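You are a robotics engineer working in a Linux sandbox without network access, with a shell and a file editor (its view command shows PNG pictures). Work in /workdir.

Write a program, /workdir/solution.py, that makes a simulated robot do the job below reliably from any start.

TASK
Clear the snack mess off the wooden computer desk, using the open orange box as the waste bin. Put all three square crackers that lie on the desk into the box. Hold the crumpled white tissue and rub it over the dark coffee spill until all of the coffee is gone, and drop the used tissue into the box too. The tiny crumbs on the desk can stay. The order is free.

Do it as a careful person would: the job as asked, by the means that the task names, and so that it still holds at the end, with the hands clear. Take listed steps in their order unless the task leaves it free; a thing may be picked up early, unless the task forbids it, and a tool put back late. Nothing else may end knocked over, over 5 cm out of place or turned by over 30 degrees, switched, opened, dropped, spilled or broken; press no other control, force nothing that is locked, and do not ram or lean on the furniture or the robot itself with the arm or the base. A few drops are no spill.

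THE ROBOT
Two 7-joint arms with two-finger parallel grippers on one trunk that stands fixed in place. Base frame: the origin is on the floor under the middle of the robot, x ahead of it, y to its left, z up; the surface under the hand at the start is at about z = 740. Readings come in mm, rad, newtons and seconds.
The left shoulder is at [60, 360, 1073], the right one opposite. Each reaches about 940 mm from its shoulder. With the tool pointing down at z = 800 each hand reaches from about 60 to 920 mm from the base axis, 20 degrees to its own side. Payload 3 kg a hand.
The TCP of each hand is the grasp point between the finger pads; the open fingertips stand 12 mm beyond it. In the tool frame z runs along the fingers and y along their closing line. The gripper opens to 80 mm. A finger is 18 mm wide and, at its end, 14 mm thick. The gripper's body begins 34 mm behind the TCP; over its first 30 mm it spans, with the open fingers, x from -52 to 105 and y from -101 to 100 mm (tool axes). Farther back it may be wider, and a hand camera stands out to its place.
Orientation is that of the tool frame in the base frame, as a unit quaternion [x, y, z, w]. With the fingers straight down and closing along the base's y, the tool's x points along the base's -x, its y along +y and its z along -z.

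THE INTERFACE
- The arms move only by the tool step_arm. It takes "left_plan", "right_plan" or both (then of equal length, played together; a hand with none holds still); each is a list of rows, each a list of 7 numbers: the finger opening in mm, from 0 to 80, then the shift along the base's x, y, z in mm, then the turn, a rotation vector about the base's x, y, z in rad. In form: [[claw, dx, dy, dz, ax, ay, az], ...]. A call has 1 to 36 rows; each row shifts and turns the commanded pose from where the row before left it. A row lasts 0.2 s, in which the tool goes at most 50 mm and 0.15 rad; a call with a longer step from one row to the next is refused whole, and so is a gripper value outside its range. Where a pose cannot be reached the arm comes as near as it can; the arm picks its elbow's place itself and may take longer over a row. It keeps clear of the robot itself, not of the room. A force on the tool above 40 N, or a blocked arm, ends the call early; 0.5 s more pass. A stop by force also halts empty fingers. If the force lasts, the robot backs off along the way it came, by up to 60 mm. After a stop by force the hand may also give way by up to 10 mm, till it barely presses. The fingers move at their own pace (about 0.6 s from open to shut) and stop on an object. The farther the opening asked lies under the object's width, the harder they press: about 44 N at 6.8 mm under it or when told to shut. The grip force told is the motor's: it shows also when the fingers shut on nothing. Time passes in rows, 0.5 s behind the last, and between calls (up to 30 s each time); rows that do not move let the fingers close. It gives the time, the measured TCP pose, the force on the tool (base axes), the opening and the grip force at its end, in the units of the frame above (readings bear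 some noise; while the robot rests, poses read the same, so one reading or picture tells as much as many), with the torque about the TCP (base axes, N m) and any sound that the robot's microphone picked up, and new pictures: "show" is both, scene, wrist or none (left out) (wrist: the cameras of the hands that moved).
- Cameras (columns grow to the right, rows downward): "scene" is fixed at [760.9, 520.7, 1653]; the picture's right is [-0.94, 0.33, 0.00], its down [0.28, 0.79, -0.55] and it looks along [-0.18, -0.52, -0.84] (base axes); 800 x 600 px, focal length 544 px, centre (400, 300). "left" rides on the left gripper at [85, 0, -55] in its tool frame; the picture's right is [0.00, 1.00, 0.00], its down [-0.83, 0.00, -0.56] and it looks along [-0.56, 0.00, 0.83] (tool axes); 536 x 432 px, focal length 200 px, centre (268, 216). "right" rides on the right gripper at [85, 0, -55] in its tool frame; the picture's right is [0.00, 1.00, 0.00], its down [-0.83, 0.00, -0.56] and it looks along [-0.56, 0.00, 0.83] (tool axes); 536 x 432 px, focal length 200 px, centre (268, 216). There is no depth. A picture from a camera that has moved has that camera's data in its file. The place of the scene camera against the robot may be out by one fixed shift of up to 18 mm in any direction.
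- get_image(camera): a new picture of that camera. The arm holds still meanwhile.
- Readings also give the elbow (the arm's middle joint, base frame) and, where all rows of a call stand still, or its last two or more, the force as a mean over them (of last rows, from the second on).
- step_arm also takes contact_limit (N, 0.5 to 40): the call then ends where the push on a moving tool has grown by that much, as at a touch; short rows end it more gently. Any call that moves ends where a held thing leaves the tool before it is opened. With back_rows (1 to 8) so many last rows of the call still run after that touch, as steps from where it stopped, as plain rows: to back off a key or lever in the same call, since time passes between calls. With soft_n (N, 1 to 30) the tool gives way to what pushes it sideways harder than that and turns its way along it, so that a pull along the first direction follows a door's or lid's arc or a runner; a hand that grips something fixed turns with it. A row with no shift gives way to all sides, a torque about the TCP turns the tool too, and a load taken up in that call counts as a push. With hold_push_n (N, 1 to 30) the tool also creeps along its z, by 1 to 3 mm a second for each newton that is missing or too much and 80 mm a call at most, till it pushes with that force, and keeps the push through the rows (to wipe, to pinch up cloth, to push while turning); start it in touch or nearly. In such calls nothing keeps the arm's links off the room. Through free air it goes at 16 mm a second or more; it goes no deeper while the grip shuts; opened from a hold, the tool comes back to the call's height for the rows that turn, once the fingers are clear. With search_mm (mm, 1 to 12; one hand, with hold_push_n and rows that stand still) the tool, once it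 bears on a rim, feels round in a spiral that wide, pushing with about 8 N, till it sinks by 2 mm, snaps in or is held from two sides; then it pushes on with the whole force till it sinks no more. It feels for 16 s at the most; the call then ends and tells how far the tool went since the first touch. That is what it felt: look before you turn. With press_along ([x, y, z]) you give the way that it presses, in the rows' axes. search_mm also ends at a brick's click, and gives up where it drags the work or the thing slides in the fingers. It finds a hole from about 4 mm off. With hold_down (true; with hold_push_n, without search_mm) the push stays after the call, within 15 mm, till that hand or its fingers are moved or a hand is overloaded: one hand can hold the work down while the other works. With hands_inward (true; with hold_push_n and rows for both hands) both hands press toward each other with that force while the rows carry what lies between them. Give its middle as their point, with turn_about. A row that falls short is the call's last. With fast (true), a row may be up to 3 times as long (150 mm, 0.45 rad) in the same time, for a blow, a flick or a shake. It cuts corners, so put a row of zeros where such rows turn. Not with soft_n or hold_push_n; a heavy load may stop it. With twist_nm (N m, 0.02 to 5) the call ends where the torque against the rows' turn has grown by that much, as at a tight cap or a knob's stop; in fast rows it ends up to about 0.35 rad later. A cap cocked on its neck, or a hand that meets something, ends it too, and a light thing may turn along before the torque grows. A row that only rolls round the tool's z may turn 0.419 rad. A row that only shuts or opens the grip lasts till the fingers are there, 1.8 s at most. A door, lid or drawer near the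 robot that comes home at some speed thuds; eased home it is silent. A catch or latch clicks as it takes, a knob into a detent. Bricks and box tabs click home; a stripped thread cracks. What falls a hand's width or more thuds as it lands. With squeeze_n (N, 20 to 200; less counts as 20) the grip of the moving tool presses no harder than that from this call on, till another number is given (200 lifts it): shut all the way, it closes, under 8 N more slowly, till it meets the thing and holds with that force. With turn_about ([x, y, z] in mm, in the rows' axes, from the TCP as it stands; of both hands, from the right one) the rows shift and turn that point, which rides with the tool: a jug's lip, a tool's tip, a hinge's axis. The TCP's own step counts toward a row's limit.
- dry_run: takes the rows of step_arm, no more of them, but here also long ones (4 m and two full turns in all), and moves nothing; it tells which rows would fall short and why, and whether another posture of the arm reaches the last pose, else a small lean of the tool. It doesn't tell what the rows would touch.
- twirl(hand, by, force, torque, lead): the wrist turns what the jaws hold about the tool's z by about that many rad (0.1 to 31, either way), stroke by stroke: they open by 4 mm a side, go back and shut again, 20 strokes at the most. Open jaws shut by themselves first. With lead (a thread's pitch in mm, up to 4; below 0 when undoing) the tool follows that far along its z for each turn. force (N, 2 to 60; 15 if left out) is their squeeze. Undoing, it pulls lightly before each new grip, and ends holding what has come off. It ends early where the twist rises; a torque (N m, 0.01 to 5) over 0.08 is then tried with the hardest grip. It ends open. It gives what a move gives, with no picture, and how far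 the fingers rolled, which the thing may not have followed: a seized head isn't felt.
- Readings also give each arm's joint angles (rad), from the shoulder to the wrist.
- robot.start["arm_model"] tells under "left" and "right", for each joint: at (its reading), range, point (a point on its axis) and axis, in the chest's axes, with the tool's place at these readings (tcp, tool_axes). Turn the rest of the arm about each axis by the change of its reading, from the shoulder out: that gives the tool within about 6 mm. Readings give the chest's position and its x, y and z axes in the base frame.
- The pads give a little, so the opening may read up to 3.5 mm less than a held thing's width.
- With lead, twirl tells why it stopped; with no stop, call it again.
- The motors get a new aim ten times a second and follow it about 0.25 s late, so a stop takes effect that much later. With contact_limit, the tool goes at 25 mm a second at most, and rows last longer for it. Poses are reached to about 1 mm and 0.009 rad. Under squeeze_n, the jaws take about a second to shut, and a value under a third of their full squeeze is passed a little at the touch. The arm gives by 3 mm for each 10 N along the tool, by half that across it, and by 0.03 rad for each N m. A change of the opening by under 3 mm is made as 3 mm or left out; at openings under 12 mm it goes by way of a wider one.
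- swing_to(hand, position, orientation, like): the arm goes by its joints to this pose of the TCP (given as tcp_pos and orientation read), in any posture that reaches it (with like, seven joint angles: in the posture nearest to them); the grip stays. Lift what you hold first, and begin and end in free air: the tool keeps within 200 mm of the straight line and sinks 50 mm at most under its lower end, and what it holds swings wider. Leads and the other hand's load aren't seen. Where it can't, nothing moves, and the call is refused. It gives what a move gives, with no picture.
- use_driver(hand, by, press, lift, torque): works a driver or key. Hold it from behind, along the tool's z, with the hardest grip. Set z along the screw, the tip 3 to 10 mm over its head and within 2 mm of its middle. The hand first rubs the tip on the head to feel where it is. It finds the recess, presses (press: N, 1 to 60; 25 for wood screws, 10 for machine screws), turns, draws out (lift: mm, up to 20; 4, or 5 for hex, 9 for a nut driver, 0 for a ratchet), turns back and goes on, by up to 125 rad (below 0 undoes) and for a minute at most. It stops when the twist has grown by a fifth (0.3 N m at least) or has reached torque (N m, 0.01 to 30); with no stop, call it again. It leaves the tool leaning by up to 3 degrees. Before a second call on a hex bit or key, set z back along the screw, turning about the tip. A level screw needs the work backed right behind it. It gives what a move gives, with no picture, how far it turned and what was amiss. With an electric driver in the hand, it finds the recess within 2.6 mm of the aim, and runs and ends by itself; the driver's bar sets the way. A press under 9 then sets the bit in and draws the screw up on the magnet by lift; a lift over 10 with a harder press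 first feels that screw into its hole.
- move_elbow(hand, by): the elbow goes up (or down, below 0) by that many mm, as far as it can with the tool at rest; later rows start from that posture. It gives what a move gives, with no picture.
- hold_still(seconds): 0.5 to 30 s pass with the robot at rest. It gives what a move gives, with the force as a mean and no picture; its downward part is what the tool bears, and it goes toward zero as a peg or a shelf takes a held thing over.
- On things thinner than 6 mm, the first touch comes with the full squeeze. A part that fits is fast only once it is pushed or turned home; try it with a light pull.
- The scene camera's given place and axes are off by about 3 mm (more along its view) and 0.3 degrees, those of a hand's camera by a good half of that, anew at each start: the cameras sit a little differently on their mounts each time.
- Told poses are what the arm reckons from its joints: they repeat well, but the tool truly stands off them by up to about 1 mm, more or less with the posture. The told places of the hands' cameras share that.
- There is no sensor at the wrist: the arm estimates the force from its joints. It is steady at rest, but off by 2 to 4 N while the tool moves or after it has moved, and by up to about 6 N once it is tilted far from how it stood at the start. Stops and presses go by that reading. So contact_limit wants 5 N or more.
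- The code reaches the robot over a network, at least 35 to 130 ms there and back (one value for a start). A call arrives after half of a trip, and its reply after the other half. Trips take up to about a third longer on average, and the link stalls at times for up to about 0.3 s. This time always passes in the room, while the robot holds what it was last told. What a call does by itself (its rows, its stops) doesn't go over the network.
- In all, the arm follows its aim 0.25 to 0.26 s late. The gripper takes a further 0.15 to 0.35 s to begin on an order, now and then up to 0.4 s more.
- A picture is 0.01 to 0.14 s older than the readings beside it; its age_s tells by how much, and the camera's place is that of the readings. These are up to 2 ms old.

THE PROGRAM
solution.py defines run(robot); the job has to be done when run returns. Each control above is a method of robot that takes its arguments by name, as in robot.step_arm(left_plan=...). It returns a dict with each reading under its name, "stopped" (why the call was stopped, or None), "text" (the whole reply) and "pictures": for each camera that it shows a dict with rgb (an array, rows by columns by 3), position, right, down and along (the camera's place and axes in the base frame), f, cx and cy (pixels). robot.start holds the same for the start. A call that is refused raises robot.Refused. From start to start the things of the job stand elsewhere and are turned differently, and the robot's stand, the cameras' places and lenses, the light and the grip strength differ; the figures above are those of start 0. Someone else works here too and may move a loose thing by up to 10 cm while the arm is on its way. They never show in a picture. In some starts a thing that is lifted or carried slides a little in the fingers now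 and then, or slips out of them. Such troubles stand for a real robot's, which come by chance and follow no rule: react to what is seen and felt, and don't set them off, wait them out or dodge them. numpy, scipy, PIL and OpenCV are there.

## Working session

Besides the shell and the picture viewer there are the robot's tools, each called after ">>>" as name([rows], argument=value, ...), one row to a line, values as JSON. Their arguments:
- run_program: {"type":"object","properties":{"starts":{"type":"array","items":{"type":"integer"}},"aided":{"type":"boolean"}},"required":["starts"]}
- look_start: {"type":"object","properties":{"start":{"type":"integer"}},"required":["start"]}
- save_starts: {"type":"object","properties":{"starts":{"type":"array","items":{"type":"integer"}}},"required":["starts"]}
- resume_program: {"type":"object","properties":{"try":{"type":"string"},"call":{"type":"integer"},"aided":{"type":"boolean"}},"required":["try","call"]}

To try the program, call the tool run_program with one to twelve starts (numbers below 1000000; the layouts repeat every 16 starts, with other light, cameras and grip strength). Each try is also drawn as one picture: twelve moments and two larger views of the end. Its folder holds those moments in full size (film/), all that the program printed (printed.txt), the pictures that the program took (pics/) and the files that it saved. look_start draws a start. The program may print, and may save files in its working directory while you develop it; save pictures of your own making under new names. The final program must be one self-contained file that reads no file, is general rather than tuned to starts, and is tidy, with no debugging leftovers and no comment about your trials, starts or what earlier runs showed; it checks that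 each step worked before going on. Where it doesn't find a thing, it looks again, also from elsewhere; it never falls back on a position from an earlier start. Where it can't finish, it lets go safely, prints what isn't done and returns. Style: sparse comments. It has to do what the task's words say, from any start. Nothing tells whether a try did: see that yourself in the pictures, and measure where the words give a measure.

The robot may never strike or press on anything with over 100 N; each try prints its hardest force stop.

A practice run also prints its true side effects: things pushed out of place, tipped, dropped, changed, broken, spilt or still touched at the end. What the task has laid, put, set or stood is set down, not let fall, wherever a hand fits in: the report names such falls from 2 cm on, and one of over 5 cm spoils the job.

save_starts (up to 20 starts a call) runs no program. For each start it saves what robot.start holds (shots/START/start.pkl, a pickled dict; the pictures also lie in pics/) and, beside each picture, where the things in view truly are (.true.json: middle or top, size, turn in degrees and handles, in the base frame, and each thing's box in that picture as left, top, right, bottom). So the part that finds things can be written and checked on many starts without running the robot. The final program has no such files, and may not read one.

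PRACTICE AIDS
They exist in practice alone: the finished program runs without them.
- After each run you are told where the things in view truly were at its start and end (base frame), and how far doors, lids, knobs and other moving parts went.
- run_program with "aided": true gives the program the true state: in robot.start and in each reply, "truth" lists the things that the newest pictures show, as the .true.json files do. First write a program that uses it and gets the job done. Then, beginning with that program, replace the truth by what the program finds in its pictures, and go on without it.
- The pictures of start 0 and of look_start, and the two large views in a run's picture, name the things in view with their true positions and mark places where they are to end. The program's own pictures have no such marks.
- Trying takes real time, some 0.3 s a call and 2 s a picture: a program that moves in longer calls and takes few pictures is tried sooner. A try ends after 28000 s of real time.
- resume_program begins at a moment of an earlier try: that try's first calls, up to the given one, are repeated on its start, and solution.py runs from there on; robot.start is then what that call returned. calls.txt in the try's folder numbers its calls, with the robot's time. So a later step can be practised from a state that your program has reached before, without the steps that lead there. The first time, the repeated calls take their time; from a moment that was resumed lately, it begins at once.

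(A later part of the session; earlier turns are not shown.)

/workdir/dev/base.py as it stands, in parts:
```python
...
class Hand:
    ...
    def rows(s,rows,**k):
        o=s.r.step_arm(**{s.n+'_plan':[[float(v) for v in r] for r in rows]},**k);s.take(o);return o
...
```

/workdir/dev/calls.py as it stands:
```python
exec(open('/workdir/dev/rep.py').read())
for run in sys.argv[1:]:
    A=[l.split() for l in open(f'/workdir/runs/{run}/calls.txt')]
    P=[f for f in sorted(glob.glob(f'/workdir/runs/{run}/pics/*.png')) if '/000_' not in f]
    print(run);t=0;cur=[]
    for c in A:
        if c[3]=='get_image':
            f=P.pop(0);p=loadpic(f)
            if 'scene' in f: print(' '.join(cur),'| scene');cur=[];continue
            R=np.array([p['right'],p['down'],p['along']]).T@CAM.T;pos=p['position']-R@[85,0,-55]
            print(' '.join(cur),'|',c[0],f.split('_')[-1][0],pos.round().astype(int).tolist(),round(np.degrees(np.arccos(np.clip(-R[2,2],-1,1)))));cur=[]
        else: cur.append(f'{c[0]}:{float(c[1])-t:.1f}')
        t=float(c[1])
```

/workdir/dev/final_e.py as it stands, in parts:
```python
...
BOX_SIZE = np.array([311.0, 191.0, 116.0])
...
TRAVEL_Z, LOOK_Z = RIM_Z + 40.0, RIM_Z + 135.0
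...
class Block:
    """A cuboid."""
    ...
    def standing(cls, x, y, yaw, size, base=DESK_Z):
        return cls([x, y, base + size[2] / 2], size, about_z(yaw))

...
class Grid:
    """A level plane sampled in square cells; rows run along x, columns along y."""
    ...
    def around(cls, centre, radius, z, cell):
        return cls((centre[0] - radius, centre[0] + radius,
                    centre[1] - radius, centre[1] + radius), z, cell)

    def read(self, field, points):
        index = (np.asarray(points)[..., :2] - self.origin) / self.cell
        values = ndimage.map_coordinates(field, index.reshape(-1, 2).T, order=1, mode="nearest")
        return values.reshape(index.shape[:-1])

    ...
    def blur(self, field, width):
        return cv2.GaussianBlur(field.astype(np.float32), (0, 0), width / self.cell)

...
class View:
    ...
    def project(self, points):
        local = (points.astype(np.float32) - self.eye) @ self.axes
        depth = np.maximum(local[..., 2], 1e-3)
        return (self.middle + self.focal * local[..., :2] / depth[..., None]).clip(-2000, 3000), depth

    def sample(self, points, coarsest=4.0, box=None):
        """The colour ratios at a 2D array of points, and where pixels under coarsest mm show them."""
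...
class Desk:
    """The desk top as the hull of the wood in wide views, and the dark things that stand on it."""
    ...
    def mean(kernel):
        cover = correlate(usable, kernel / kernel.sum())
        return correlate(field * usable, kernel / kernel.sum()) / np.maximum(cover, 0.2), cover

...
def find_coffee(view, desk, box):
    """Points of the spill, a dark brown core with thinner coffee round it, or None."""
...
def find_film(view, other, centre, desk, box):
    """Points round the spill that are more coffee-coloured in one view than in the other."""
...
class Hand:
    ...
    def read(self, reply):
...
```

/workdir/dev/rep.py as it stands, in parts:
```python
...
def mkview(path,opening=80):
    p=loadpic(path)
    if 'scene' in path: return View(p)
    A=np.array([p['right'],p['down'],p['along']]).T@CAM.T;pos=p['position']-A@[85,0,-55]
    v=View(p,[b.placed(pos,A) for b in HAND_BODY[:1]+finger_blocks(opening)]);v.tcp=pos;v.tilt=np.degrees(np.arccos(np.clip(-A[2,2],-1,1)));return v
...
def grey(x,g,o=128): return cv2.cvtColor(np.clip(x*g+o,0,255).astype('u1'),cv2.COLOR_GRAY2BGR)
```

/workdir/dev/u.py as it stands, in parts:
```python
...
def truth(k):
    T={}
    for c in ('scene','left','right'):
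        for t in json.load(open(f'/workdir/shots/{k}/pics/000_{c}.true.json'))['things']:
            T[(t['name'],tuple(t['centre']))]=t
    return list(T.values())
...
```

View /tmp/s.png

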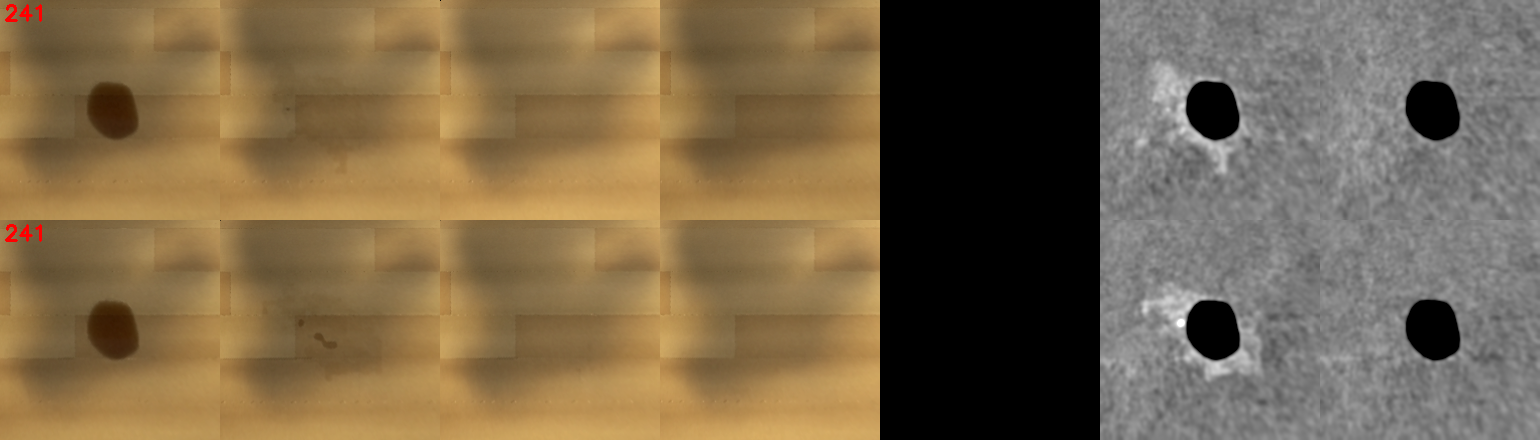

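>>> run_program(starts=[248,249,250,251,252,253,254,255,256,257,258,259])

```text
start 248: the program ran to its end; ended at 422 s after 193 calls; force stops 0; side effects: none; picture: runs/043_start248/film.png
truly, at the start (base frame, mm): cracker middle [660.0, 131.0, 744.0], turned 93.0 degrees; shoe box middle [755.0, -150.0, 798.0], turned 0.0 degrees; cracker middle [785.0, 49.0, 744.0], turned -104.0 degrees; cracker middle [870.0, 187.0, 744.0], turned 104.0 degrees; crumpled tissue middle [716.0, 382.0, 745.0], its own corners [[599.0, 351.0, 742.0], [775.0, 278.0, 741.0], [835.0, 414.0, 740.0], [656.0, 486.0, 747.0]], 98% lying open
truly, at the end (base frame, mm): cracker middle [724.0, -130.0, 748.0], turned 180.0 degrees; shoe box middle [755.0, -150.0, 798.0], turned 0.0 degrees; cracker middle [796.0, -123.0, 748.0], turned 180.0 degrees; crumpled tissue middle [723.0, -124.0, 773.0], its own corners [[797.0, -153.0, 775.0], [770.0, -70.0, 789.0], [661.0, -135.0, 780.0], [664.0, -137.0, 793.0]], 35% lying open; white laptop lid middle [745.0, -440.0, 754.0], turned to -0.0 degrees (shut 0.0, open 110.0); white laptop middle [750.0, -440.0, 745.0], turned 180.0 degrees
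truly, parts that move: monitor power key slides from 0 (shut) to 2 (open) mm: -0 at the start, -0 to -0 on the way, -0 at the end; white laptop lid turns from 0 (shut) to 110 (open) degrees: -0 at the start, -0 to -0 on the way, -0 at the end; black laptop power key slides from 0 (shut) to 2 (open) mm: -0 at the start, -0 to -0 on the way, -0 at the end; black laptop lid turns from 0 (shut) to 110 (open) degrees: 94 at the start, 94 to 94 on the way, 94 at the end
Trying again: the cracker is not where it was.

start 249: the program ran to its end; ended at 392 s after 183 calls; force stops 0; side effects: none; picture: runs/043_start249/film.png
truly, at the start (base frame, mm): cracker middle [648.0, 25.0, 744.0], turned 138.0 degrees; shoe box middle [755.0, -150.0, 798.0], turned 0.0 degrees; cracker middle [731.0, 19.0, 744.0], turned -175.0 degrees; cracker middle [825.0, 252.0, 744.0], turned -22.0 degrees; crumpled tissue middle [716.0, 382.0, 745.0], its own corners [[599.0, 351.0, 742.0], [775.0, 278.0, 741.0], [835.0, 414.0, 740.0], [656.0, 486.0, 747.0]], 98% lying open
truly, at the end (base frame, mm): shoe box middle [755.0, -150.0, 798.0], turned 0.0 degrees; cracker middle [790.0, -125.0, 748.0], turned 89.0 degrees; crumpled tissue middle [720.0, -126.0, 771.0], its own corners [[687.0, -165.0, 804.0], [774.0, -173.0, 790.0], [718.0, -58.0, 799.0], [718.0, -95.0, 811.0]], 32% lying open; white laptop lid middle [745.0, -440.0, 754.0], turned to -0.0 degrees (shut 0.0, open 110.0); white laptop middle [750.0, -440.0, 745.0], turned 180.0 degrees
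truly, parts that move: monitor power key slides from 0 (shut) to 2 (open) mm: -0 at the start, -0 to -0 on the way, -0 at the end; white laptop lid turns from 0 (shut) to 110 (open) degrees: -0 at the start, -0 to -0 on the way, -0 at the end; black laptop power key slides from 0 (shut) to 2 (open) mm: -0 at the start, -0 to -0 on the way, -0 at the end; black laptop lid turns from 0 (shut) to 110 (open) degrees: 94 at the start, 94 to 94 on the way, 94 at the end

start 250: the program ran to its end; ended at 383 s after 180 calls; force stops 0; side effects: none; picture: runs/043_start250/film.png
truly, at the start (base frame, mm): cracker middle [860.0, 38.0, 744.0], turned 109.0 degrees; shoe box middle [755.0, -200.0, 798.0], turned 0.0 degrees; cracker middle [622.0, 31.0, 744.0], turned -171.0 degrees; cracker middle [874.0, 169.0, 744.0], turned -98.0 degrees; crumpled tissue middle [716.0, 332.0, 745.0], its own corners [[599.0, 301.0, 742.0], [775.0, 228.0, 741.0], [835.0, 364.0, 740.0], [656.0, 436.0, 747.0]], 98% lying open
truly, at the end (base frame, mm): cracker middle [791.0, -175.0, 748.0], turned 180.0 degrees; shoe box middle [755.0, -200.0, 798.0], turned 0.0 degrees; crumpled tissue middle [720.0, -221.0, 763.0], its own corners [[645.0, -214.0, 776.0], [672.0, -276.0, 788.0], [793.0, -254.0, 744.0], [763.0, -144.0, 788.0]], 47% lying open; white laptop lid middle [745.0, -490.0, 754.0], turned to -0.0 degrees (shut 0.0, open 110.0); white laptop middle [750.0, -490.0, 745.0], turned 180.0 degrees
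truly, parts that move: monitor power key slides from 0 (shut) to 2 (open) mm: -0 at the start, -0 to -0 on the way, -0 at the end; white laptop lid turns from 0 (shut) to 110 (open) degrees: -0 at the start, -0 to -0 on the way, -0 at the end; black laptop power key slides from 0 (shut) to 2 (open) mm: -0 at the start, -0 to -0 on the way, -0 at the end; black laptop lid turns from 0 (shut) to 110 (open) degrees: 94 at the start, 94 to 94 on the way, 94 at the end

start 251: the program ran to its end; ended at 401 s after 193 calls; force stops 0; side effects: none; picture: runs/043_start251/film.png
truly, at the start (base frame, mm): cracker middle [616.0, 64.0, 744.0], turned 111.0 degrees; shoe box middle [740.0, -216.0, 798.0], turned 13.0 degrees; cracker middle [851.0, 32.0, 744.0], turned -66.0 degrees; cracker middle [861.0, 308.0, 744.0], turned -19.0 degrees; crumpled tissue middle [716.0, 332.0, 745.0], its own corners [[599.0, 301.0, 742.0], [775.0, 228.0, 741.0], [835.0, 364.0, 740.0], [656.0, 436.0, 747.0]], 98% lying open
truly, at the end (base frame, mm): cracker middle [711.0, -250.0, 748.0], turned 103.0 degrees; shoe box middle [740.0, -216.0, 798.0], turned 13.0 degrees; cracker middle [781.0, -236.0, 748.0], turned -77.0 degrees; crumpled tissue middle [704.0, -251.0, 759.0], its own corners [[613.0, -210.0, 754.0], [675.0, -325.0, 744.0], [797.0, -253.0, 753.0], [748.0, -194.0, 775.0]], 46% lying open; white laptop lid middle [745.0, -490.0, 754.0], turned to -0.0 degrees (shut 0.0, open 110.0); white laptop middle [750.0, -490.0, 745.0], turned 180.0 degrees
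truly, parts that move: white laptop lid turns from 0 (shut) to 110 (open) degrees: -0 at the start, -0 to -0 on the way, -0 at the end; black laptop lid turns from 0 (shut) to 110 (open) degrees: 94 at the start, 94 to 94 on the way, 94 at the end; black laptop power key slides from 0 (shut) to 2 (open) mm: -0 at the start, -0 to -0 on the way, -0 at the end; monitor power key slides from 0 (shut) to 2 (open) mm: -0 at the start, -0 to -0 on the way, -0 at the end
Trying again: the cracker is not where it was.

start 252: the program ran to its end; ended at 385 s after 174 calls; force stops 0; side effects: none; picture: runs/043_start252/film.png
truly, at the start (base frame, mm): cracker middle [845.0, 75.0, 744.0], turned 93.0 degrees; shoe box middle [772.0, -297.0, 798.0], turned 7.0 degrees; cracker middle [631.0, -81.0, 744.0], turned -16.0 degrees; cracker middle [624.0, 40.0, 744.0], turned 163.0 degrees; crumpled tissue middle [716.0, 282.0, 745.0], its own corners [[599.0, 251.0, 742.0], [775.0, 178.0, 741.0], [835.0, 314.0, 740.0], [656.0, 386.0, 747.0]], 98% lying open; white laptop lid middle [745.0, -540.0, 754.0], turned to -0.0 degrees (shut 0.0, open 110.0); white laptop middle [750.0, -540.0, 745.0], turned 180.0 degrees
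truly, at the end (base frame, mm): shoe box middle [772.0, -297.0, 798.0], turned 7.0 degrees; cracker middle [739.0, -327.0, 748.0], turned -83.0 degrees; cracker middle [810.0, -318.0, 748.0], turned 96.0 degrees; crumpled tissue middle [713.0, -283.0, 758.0], its own corners [[757.0, -352.0, 791.0], [730.0, -289.0, 770.0], [729.0, -209.0, 774.0], [638.0, -283.0, 757.0]], 34% lying open; white laptop lid middle [745.0, -540.0, 754.0], turned to -0.0 degrees (shut 0.0, open 110.0); white laptop middle [750.0, -540.0, 745.0], turned 180.0 degrees
truly, parts that move: white laptop lid turns from 0 (shut) to 110 (open) degrees: -0 at the start, -0 to -0 on the way, -0 at the end; monitor power key slides from 0 (shut) to 2 (open) mm: -0 at the start, -0 to -0 on the way, -0 at the end; black laptop power key slides from 0 (shut) to 2 (open) mm: -0 at the start, -0 to -0 on the way, -0 at the end; black laptop lid turns from 0 (shut) to 110 (open) degrees: 94 at the start, 94 to 94 on the way, 94 at the end
Trying again: the cracker is not where it was.

start 253: the program ran to its end; ended at 326 s after 171 calls; force stops 0; side effects: none; picture: runs/043_start253/film.png
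truly, at the start (base frame, mm): cracker middle [656.0, 13.0, 744.0], turned 15.0 degrees; shoe box middle [755.0, -200.0, 798.0], turned 0.0 degrees; cracker middle [777.0, 39.0, 744.0], turned 41.0 degrees; cracker middle [867.0, 175.0, 744.0], turned -65.0 degrees; crumpled tissue middle [716.0, 332.0, 745.0], its own corners [[599.0, 301.0, 742.0], [775.0, 228.0, 741.0], [835.0, 364.0, 740.0], [656.0, 436.0, 747.0]], 98% lying open
truly, at the end (base frame, mm): cracker middle [722.0, -168.0, 748.0], turned 0.0 degrees; shoe box middle [755.0, -200.0, 798.0], turned 0.0 degrees; cracker middle [794.0, -179.0, 748.0], turned 90.0 degrees; crumpled tissue middle [726.0, -232.0, 761.0], its own corners [[660.0, -238.0, 746.0], [676.0, -280.0, 752.0], [794.0, -260.0, 744.0], [761.0, -205.0, 809.0]], 33% lying open; white laptop lid middle [745.0, -490.0, 754.0], turned to -0.0 degrees (shut 0.0, open 110.0); white laptop middle [750.0, -490.0, 745.0], turned 180.0 degrees
truly, parts that move: white laptop lid turns from 0 (shut) to 110 (open) degrees: -0 at the start, -0 to -0 on the way, -0 at the end; monitor power key slides from 0 (shut) to 2 (open) mm: -0 at the start, -0 to -0 on the way, -0 at the end; black laptop power key slides from 0 (shut) to 2 (open) mm: -0 at the start, -0 to -0 on the way, -0 at the end; black laptop lid turns from 0 (shut) to 110 (open) degrees: 94 at the start, 94 to 94 on the way, 94 at the end
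Trying again: the cracker is not where it was.
Trying again: the cracker is not where it was.

start 254: the program ran to its end; ended at 361 s after 165 calls; force stops 0; side effects: none; picture: runs/043_start254/film.png
truly, at the start (base frame, mm): cracker middle [655.0, 91.0, 744.0], turned 169.0 degrees; shoe box middle [795.0, -207.0, 798.0], turned -83.0 degrees; cracker middle [620.0, -33.0, 744.0], turned -144.0 degrees; cracker middle [854.0, 230.0, 744.0], turned -162.0 degrees; crumpled tissue middle [716.0, 332.0, 745.0], its own corners [[599.0, 301.0, 742.0], [775.0, 228.0, 741.0], [835.0, 364.0, 740.0], [656.0, 436.0, 747.0]], 98% lying open
truly, at the end (base frame, mm): cracker middle [824.0, -240.0, 748.0], turned -173.0 degrees; shoe box middle [795.0, -207.0, 798.0], turned -83.0 degrees; cracker middle [780.0, -250.0, 748.0], turned 97.0 degrees; cracker middle [768.0, -173.0, 748.0], turned 7.0 degrees; crumpled tissue middle [819.0, -234.0, 763.0], its own corners [[744.0, -300.0, 766.0], [836.0, -271.0, 793.0], [876.0, -186.0, 744.0], [820.0, -180.0, 781.0]], 30% lying open; white laptop lid middle [745.0, -490.0, 754.0], turned to -0.0 degrees (shut 0.0, open 110.0); white laptop middle [750.0, -490.0, 745.0], turned 180.0 degrees
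truly, parts that move: white laptop lid turns from 0 (shut) to 110 (open) degrees: -0 at the start, -0 to -0 on the way, -0 at the end; monitor power key slides from 0 (shut) to 2 (open) mm: -0 at the start, -0 to -0 on the way, -0 at the end; black laptop lid turns from 0 (shut) to 110 (open) degrees: 94 at the start, 94 to 94 on the way, 94 at the end; black laptop power key slides from 0 (shut) to 2 (open) mm: -0 at the start, -0 to -0 on the way, -0 at the end

start 255: the program ran to its end; ended at 768 s after 298 calls; force stops 0; side effects: none; picture: runs/043_start255/film.png
truly, at the start (base frame, mm): cracker middle [865.0, 20.0, 744.0], turned 41.0 degrees; shoe box middle [801.0, -223.0, 798.0], turned 92.0 degrees; cracker middle [778.0, -21.0, 744.0], turned 179.0 degrees; cracker middle [880.0, 134.0, 744.0], turned 63.0 degrees; crumpled tissue middle [716.0, 282.0, 745.0], its own corners [[599.0, 251.0, 742.0], [775.0, 178.0, 741.0], [835.0, 314.0, 740.0], [656.0, 386.0, 747.0]], 98% lying open
truly, at the end (base frame, mm): cracker middle [767.0, -186.0, 748.0], turned -88.0 degrees; shoe box middle [801.0, -223.0, 798.0], turned 92.0 degrees; cracker middle [765.0, -259.0, 748.0], turned 3.0 degrees; cracker middle [831.0, -257.0, 748.0], turned 91.0 degrees; crumpled tissue middle [815.0, -259.0, 764.0], its own corners [[766.0, -238.0, 762.0], [761.0, -315.0, 759.0], [867.0, -281.0, 750.0], [866.0, -242.0, 789.0]], 32% lying open; white laptop lid middle [745.0, -540.0, 754.0], turned to -0.0 degrees (shut 0.0, open 110.0); white laptop middle [750.0, -540.0, 745.0], turned 180.0 degrees
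truly, parts that move: white laptop lid turns from 0 (shut) to 110 (open) degrees: -0 at the start, -0 to -0 on the way, -0 at the end; monitor power key slides from 0 (shut) to 2 (open) mm: -0 at the start, -0 to -0 on the way, -0 at the end; black laptop power key slides from 0 (shut) to 2 (open) mm: -0 at the start, -0 to -0 on the way, -0 at the end; black laptop lid turns from 0 (shut) to 110 (open) degrees: 94 at the start, 94 to 94 on the way, 94 at the end
Trying again: the cracker is not where it was.
Not done: the coffee was not seen to be gone.

start 256: the program ran to its end; ended at 368 s after 181 calls; force stops 0; side effects: none; picture: runs/043_start256/film.png
truly, at the start (base frame, mm): cracker middle [724.0, 36.0, 744.0], turned 141.0 degrees; shoe box middle [744.0, -210.0, 798.0], turned 5.0 degrees; cracker middle [810.0, 91.0, 744.0], turned -141.0 degrees; cracker middle [861.0, 253.0, 744.0], turned 98.0 degrees; crumpled tissue middle [716.0, 382.0, 745.0], its own corners [[599.0, 351.0, 742.0], [775.0, 278.0, 741.0], [835.0, 414.0, 740.0], [656.0, 486.0, 747.0]], 98% lying open
truly, at the end (base frame, mm): cracker middle [717.0, -240.0, 748.0], turned 95.0 degrees; shoe box middle [744.0, -210.0, 798.0], turned 5.0 degrees; cracker middle [711.0, -185.0, 748.0], turned -85.0 degrees; cracker middle [783.0, -179.0, 748.0], turned -175.0 degrees; crumpled tissue middle [708.0, -241.0, 762.0], its own corners [[638.0, -218.0, 760.0], [681.0, -302.0, 777.0], [768.0, -221.0, 751.0], [722.0, -237.0, 754.0]], 30% lying open; white laptop lid middle [745.0, -440.0, 754.0], turned to -0.0 degrees (shut 0.0, open 110.0); white laptop middle [750.0, -440.0, 745.0], turned 180.0 degrees
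truly, parts that move: white laptop lid turns from 0 (shut) to 110 (open) degrees: -0 at the start, -0 to -0 on the way, -0 at the end; monitor power key slides from 0 (shut) to 2 (open) mm: -0 at the start, -0 to -0 on the way, -0 at the end; black laptop lid turns from 0 (shut) to 110 (open) degrees: 94 at the start, 94 to 94 on the way, 94 at the end; black laptop power key slides from 0 (shut) to 2 (open) mm: -0 at the start, -0 to -0 on the way, -0 at the end

start 257: the program ran to its end; ended at 435 s after 202 calls; force stops 0; side effects: none; picture: runs/043_start257/film.png
truly, at the start (base frame, mm): cracker middle [690.0, -15.0, 744.0], turned -113.0 degrees; shoe box middle [782.0, -165.0, 798.0], turned 1.0 degrees; cracker middle [825.0, 25.0, 744.0], turned -47.0 degrees; cracker middle [888.0, 119.0, 744.0], turned 80.0 degrees; crumpled tissue middle [766.0, 332.0, 745.0], its own corners [[649.0, 301.0, 742.0], [825.0, 228.0, 741.0], [885.0, 364.0, 740.0], [706.0, 436.0, 747.0]], 98% lying open
truly, at the end (base frame, mm): cracker middle [746.0, -195.0, 748.0], turned 90.0 degrees; shoe box middle [782.0, -165.0, 798.0], turned 1.0 degrees; cracker middle [740.0, -133.0, 748.0], turned 1.0 degrees; cracker middle [820.0, -190.0, 748.0], turned 1.0 degrees; crumpled tissue middle [743.0, -192.0, 763.0], its own corners [[668.0, -139.0, 768.0], [694.0, -239.0, 785.0], [817.0, -202.0, 753.0], [794.0, -181.0, 790.0]], 37% lying open; white laptop lid middle [795.0, -490.0, 754.0], turned to -0.0 degrees (shut 0.0, open 110.0); white laptop middle [800.0, -490.0, 745.0], turned 180.0 degrees
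truly, parts that move: white laptop lid turns from 0 (shut) to 110 (open) degrees: -0 at the start, -0 to -0 on the way, -0 at the end; monitor power key slides from 0 (shut) to 2 (open) mm: -0 at the start, -0 to -0 on the way, -0 at the end; black laptop power key slides from 0 (shut) to 2 (open) mm: -0 at the start, -0 to -0 on the way, -0 at the end; black laptop lid turns from 0 (shut) to 110 (open) degrees: 94 at the start, 94 to 94 on the way, 94 at the end
Trying again: the right hand lost what it held.

start 258: the program ran to its end; ended at 384 s after 188 calls; force stops 0; side effects: none; picture: runs/043_start258/film.png
truly, at the start (base frame, mm): cracker middle [664.0, -44.0, 744.0], turned 141.0 degrees; shoe box middle [818.0, -298.0, 798.0], turned 173.0 degrees; cracker middle [837.0, 140.0, 744.0], turned -7.0 degrees; cracker middle [664.0, 159.0, 744.0], turned -175.0 degrees; crumpled tissue middle [716.0, 282.0, 745.0], its own corners [[599.0, 251.0, 742.0], [775.0, 178.0, 741.0], [835.0, 314.0, 740.0], [656.0, 386.0, 747.0]], 98% lying open
truly, at the end (base frame, mm): shoe box middle [818.0, -298.0, 798.0], turned 173.0 degrees; cracker middle [779.0, -320.0, 757.0], turned -96.0 degrees; crumpled tissue middle [775.0, -277.0, 768.0], its own corners [[723.0, -359.0, 749.0], [840.0, -294.0, 786.0], [823.0, -206.0, 805.0], [717.0, -246.0, 752.0]], 42% lying open; white laptop lid middle [745.0, -540.0, 754.0], turned to -0.0 degrees (shut 0.0, open 110.0); white laptop middle [750.0, -540.0, 745.0], turned 180.0 degrees
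truly, parts that move: monitor power key slides from 0 (shut) to 2 (open) mm: -0 at the start, -0 to -0 on the way, -0 at the end; white laptop lid turns from 0 (shut) to 110 (open) degrees: -0 at the start, -0 to -0 on the way, -0 at the end; black laptop lid turns from 0 (shut) to 110 (open) degrees: 94 at the start, 94 to 94 on the way, 94 at the end; black laptop power key slides from 0 (shut) to 2 (open) mm: -0 at the start, -0 to -0 on the way, -0 at the end
Trying again: the right hand lost what it held.
Not done: not all three crackers were seen in the box.

start 259: the program ran to its end; ended at 386 s after 181 calls; force stops 0; side effects: none; picture: runs/043_start259/film.png
truly, at the start (base frame, mm): cracker middle [623.0, -31.0, 744.0], turned -56.0 degrees; shoe box middle [814.0, -212.0, 798.0], turned 87.0 degrees; cracker middle [793.0, 28.0, 744.0], turned 131.0 degrees; cracker middle [858.0, 122.0, 744.0], turned -86.0 degrees; crumpled tissue middle [716.0, 332.0, 745.0], its own corners [[599.0, 301.0, 742.0], [775.0, 228.0, 741.0], [835.0, 364.0, 740.0], [656.0, 436.0, 747.0]], 98% lying open; white laptop lid middle [745.0, -490.0, 754.0], turned to -0.0 degrees (shut 0.0, open 110.0)
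truly, at the end (base frame, mm): shoe box middle [814.0, -212.0, 798.0], turned 87.0 degrees; cracker middle [838.0, -249.0, 748.0], turned 177.0 degrees; crumpled tissue middle [779.0, -245.0, 764.0], its own corners [[793.0, -185.0, 789.0], [722.0, -232.0, 781.0], [805.0, -283.0, 771.0], [797.0, -283.0, 794.0]], 26% lying open; white laptop lid middle [745.0, -490.0, 754.0], turned to -0.0 degrees (shut 0.0, open 110.0); white laptop middle [750.0, -490.0, 745.0], turned 180.0 degrees
truly, parts that move: white laptop lid turns from 0 (shut) to 110 (open) degrees: -0 at the start, -0 to -0 on the way, -0 at the end; monitor power key slides from 0 (shut) to 2 (open) mm: -0 at the start, -0 to -0 on the way, -0 at the end; black laptop power key slides from 0 (shut) to 2 (open) mm: -0 at the start, -0 to -0 on the way, -0 at the end; black laptop lid turns from 0 (shut) to 110 (open) degrees: 94 at the start, 94 to 94 on the way, 94 at the end
```

```bash
cd /workdir && python3 dev/calls.py 043_start255 | tail -32; python3 dev/calls.py 043_start258 | head -60; cat > /tmp/c2.py <<'EOF'
exec(open('/workdir/dev/rep.py').read())
run='043_start255';k=255%16;b=[t for t in truth(k) if 'box' in t['name']][0]
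box=Block.standing(*b['centre'][:2],np.radians(b['yaw']),BOX_SIZE)
R=[(f,mkview(f,54)) for f in sorted(glob.glob(f'/workdir/runs/{run}/pics/*_right.png'))[1:]]
w=sorted(glob.glob(f'/workdir/runs/{run}/pics/*_left.png'))[1]
desk=Desk([mkview(w)]+[mkview(f'/workdir/runs/{run}/pics/000_{c}.png') for c in('left','right')],box)
sp=[(f,v) for f,v in R if abs(v.tilt-11.46)<1 and abs(v.tcp[2]-TRAVEL_Z)<6][1:]
c=find_coffee(sp[0][1],desk,box).mean(0)
g=Grid.around(c,105,740,1);rows=[[],[],[]]
for i,(f,v) in enumerate(sp):
    px,_=v.project(g.points);im=cv2.convertScaleAbs(cv2.remap(cv2.imread(f),px,None,cv2.INTER_LINEAR),alpha=1.2)
    rows[0].append(im)
    film=find_film(v,sp[0][1],c,desk,box);tk=find_film(sp[max(i-1,0)][1],v,c,desk,box)
    print(i,f[-13:],v.tcp,len(film),len(tk),film.min(0) if len(film) else '',film.max(0) if len(film) else '',find_coffee(v,desk,box) is None)
    d=g.blur(v.sample(g.points)[1]-sp[0][1].sample(g.points)[1],1.5);rows[1].append(grey(d-np.median(d),1500))
    d=g.blur(sp[max(i-1,0)][1].sample(g.points)[1]-v.sample(g.points)[1],1.5);rows[2].append(grey(d-np.median(d),1500))
cv2.imwrite('/tmp/c.png',np.vstack([np.hstack(r) for r in rows]))
EOF
python3 /tmp/c2.py
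```

```text
103:1.3 | 104 r [805, -227, 1070] 1
105:5.8 106:3.8 | 107 l [854, 28, 896] 30
108:2.9 | 109 l [857, 29, 803] 30
110:1.7 | 111 l [857, 31, 769] 30
112:1.6 | 113 l [857, 31, 809] 30
114:7.2 115:0.9 116:2.0 117:0.9 118:2.0 119:4.5 120:0.8 121:1.4 122:1.5 | 123 l [651, 50, 894] 30
124:3.3 125:3.7 | 126 r [660, 42, 896] 0
127:2.8 | 128 r [658, 43, 805] 0
129:1.6 | 130 r [657, 44, 769] 0
131:5.5 132:0.8 133:0.8 134:1.9 135:1.6 136:2.4 | 137 r [803, -224, 990] 0
138:5.7 139:1.4 140:8.6 141:0.8 142:2.6 143:0.8 144:1.4 145:1.4 146:1.4 | 147 r [800, -221, 991] 1
148:1.2 | 149 r [805, -228, 990] 0
150:1.5 | 151 r [805, -222, 1070] 0
152:1.4 | 153 r [806, -224, 989] 1
154:5.7 155:2.6 | 156 l [713, 282, 925] 1
157:1.7 | 158 l [715, 282, 783] 1
159:5.1 160:1.2 161:5.9 162:2.3 163:1.5 164:3.4 | 165 r [738, 88, 895] 11
 | 166 r [738, 88, 895] 11
167:3.3 168:2.5 169:1.4 170:4.4 171:7.8 172:3.7 173:1.6 174:1.0 175:2.4 176:3.5 | 177 r [735, 89, 896] 11
178:3.3 179:2.4 180:1.3 181:4.0 182:7.8 183:7.9 184:7.8 185:2.0 186:1.7 187:2.3 188:3.4 | 189 r [737, 90, 895] 11
190:3.4 191:2.5 192:1.3 193:4.4 194:7.8 195:7.9 196:1.0 197:1.6 198:2.7 199:3.4 | 200 r [735, 91, 895] 11
201:3.5 202:2.2 203:1.2 204:4.3 205:7.8 206:7.9 207:7.8 208:7.8 209:7.9 210:2.0 211:1.6 212:1.8 213:3.4 | 214 r [736, 90, 895] 11
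215:3.3 216:2.3 217:1.4 218:4.2 219:7.8 220:7.9 221:7.8 222:7.8 223:7.9 224:4.4 225:1.6 226:2.7 227:4.1 | 228 r [736, 88, 897] 11
229:4.1 230:2.2 231:1.4 232:4.3 233:7.8 234:7.9 235:7.8 236:7.8 237:7.9 238:2.0 239:1.6 240:1.9 241:3.3 | 242 r [735, 89, 894] 11
243:3.4 244:2.2 245:1.3 246:4.0 247:7.8 248:7.9 249:7.8 250:7.8 251:7.9 252:4.4 253:1.6 254:2.6 255:3.4 | 256 r [736, 90, 893] 11
257:3.4 258:2.3 259:1.3 260:4.2 261:7.8 262:7.8 263:7.9 264:7.8 265:7.8 266:2.1 267:1.6 268:1.8 269:3.4 | 270 r [736, 89, 896] 11
271:2.2 | 272 r [804, -219, 990] 1
273:2.4 274:2.5 275:1.4 276:1.7 277:1.6 | 278 l [696, 66, 925] 0
279:2.5 280:3.8 | 281 r [707, 74, 926] 10
282:2.3 | 283 r [706, 76, 783] 10
284:4.4 285:1.3 286:5.8 287:1.6 288:1.3 289:2.2 | 290 r [797, -222, 990] 0
291:1.2 292:1.5 293:8.6 294:1.6 295:1.8 296:1.2 | 297 r [797, -223, 990] 0
043_start258
1:3.0 | 2 r [816, -294, 991] 0
3:3.0 4:1.6 | 5 l [670, 220, 1019] 0
6:2.8 7:2.4 | 8 r [664, -43, 896] 1
9:2.1 | 10 r [663, -44, 806] 1
11:1.7 | 12 r [664, -45, 769] 0
13:5.3 14:0.7 15:1.6 16:1.6 17:2.1 | 18 r [818, -298, 992] 0
19:1.8 20:1.2 21:9.7 22:1.5 23:1.2 24:1.3 25:1.2 | 26 r [819, -297, 991] 0
27:3.9 | 28 r [665, 159, 896] 10
29:2.1 | 30 r [662, 160, 805] 10
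31:1.5 | 32 r [663, 159, 770] 10
33:5.5 34:0.8 35:0.7 36:1.6 37:1.5 38:2.8 | 39 r [818, -296, 992] 1
40:1.2 41:1.3 42:3.0 43:1.1 44:1.4 45:1.0 46:2.8 47:2.6 | 48 l [839, 140, 896] 10
49:2.0 | 50 l [837, 140, 803] 10
51:1.6 | 52 l [838, 141, 769] 10
53:5.1 54:0.8 55:1.7 56:0.8 57:1.8 58:4.6 59:0.7 60:1.2 61:1.5 | 62 l [734, 5, 894] 10
63:3.4 64:2.7 | 65 r [733, 6, 896] 0
66:2.2 | 67 r [730, 6, 805] 1
68:1.6 | 69 r [732, 5, 771] 0
70:5.8 71:0.7 72:1.8 73:1.7 74:3.1 | 75 r [817, -298, 991] 0
76:1.2 77:1.2 78:9.3 79:0.8 80:1.5 81:1.4 82:1.2 | 83 r [818, -297, 991] 1
 | 84 r [818, -297, 992] 0
85:3.5 86:1.7 | 87 l [670, 221, 1019] 0
88:2.5 89:2.4 | 90 r [700, -40, 1001] 1
91:3.7 92:3.4 | 93 l [780, 81, 960] 0
94:3.5 | 95 l [740, 418, 997] 0
96:2.6 | 97 r [800, -300, 1039] 0
98:2.7 | scene
100:2.0 | 101 l [716, 283, 925] 0
102:2.1 | 103 l [715, 285, 784] 0
104:5.0 105:1.1 106:2.6 107:1.6 108:1.3 109:3.2 | 110 r [738, 91, 896] 11
 | 111 r [738, 92, 895] 11
112:3.2 113:3.2 114:1.3 115:4.4 116:7.8 117:3.5 118:2.3 119:2.4 120:3.9 | 121 r [735, 88, 896] 11
122:3.9 123:2.2 124:1.3 125:4.6 126:7.7 127:7.8 128:7.7 129:1.6 130:1.7 131:2.0 132:3.1 | 133 r [735, 90, 895] 11
134:3.3 135:3.1 136:1.3 137:4.8 138:7.7 139:7.8 140:1.0 141:2.3 142:2.5 143:3.2 | 144 r [735, 91, 896] 11
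145:3.3 | 146 r [818, -296, 991] 0
147:3.8 148:2.4 149:1.5 150:1.8 151:1.7 | 152 l [703, 50, 925] 0
153:2.6 154:3.6 | 155 r [709, 43, 927] 0
156:2.2 | 157 r [709, 46, 784] 0
158:5.0 159:1.1 160:3.0 161:1.6 162:1.1 163:2.4 | 164 r [817, -299, 992] 0
165:1.1 166:1.1 167:8.5 168:1.6 169:1.7 170:1.0 | 171 r [818, -298, 992] 1
 | 172 r [818, -299, 992] 0
173:3.3 174:2.5 | 175 l [670, 221, 1019] 0
176:3.1 177:2.7 | 178 r [700, -40, 1000] 0
179:2.9 180:3.3 | 181 l [779, 82, 961] 0
182:3.4 | 183 l [741, 418, 998] 0
184:2.5 | 185 r [800, -300, 1040] 0
186:2.4 | scene
0 199_right.png [738.09  88.05 894.9 ] 0 0   False
1 212_right.png [735.17  89.23 895.88] 882 1318 [683.23  51.12] [786.73 130.62] True
2 226_right.png [736.66  89.51 894.61] 0 2069   True
3 238_right.png [734.83  90.75 894.6 ] 833 1510 [641.23 145.62] [722.23 187.62] True
4 255_right.png [736.36  89.58 894.61] 991 0 [636.73 141.12] [725.23 187.62] True
5 271_right.png [736.29  88.36 896.88] 994 0 [636.73 142.62] [725.23 187.62] True
6 287_right.png [734.79  89.35 894.33] 742 0 [636.73 145.62] [719.23 187.62] True
7 303_right.png [735.68  89.68 893.03] 727 0 [641.23 148.62] [720.73 187.62] True
8 318_right.png [735.94  89.06 895.57] 820 0 [636.73 148.62] [723.73 187.62] True
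```

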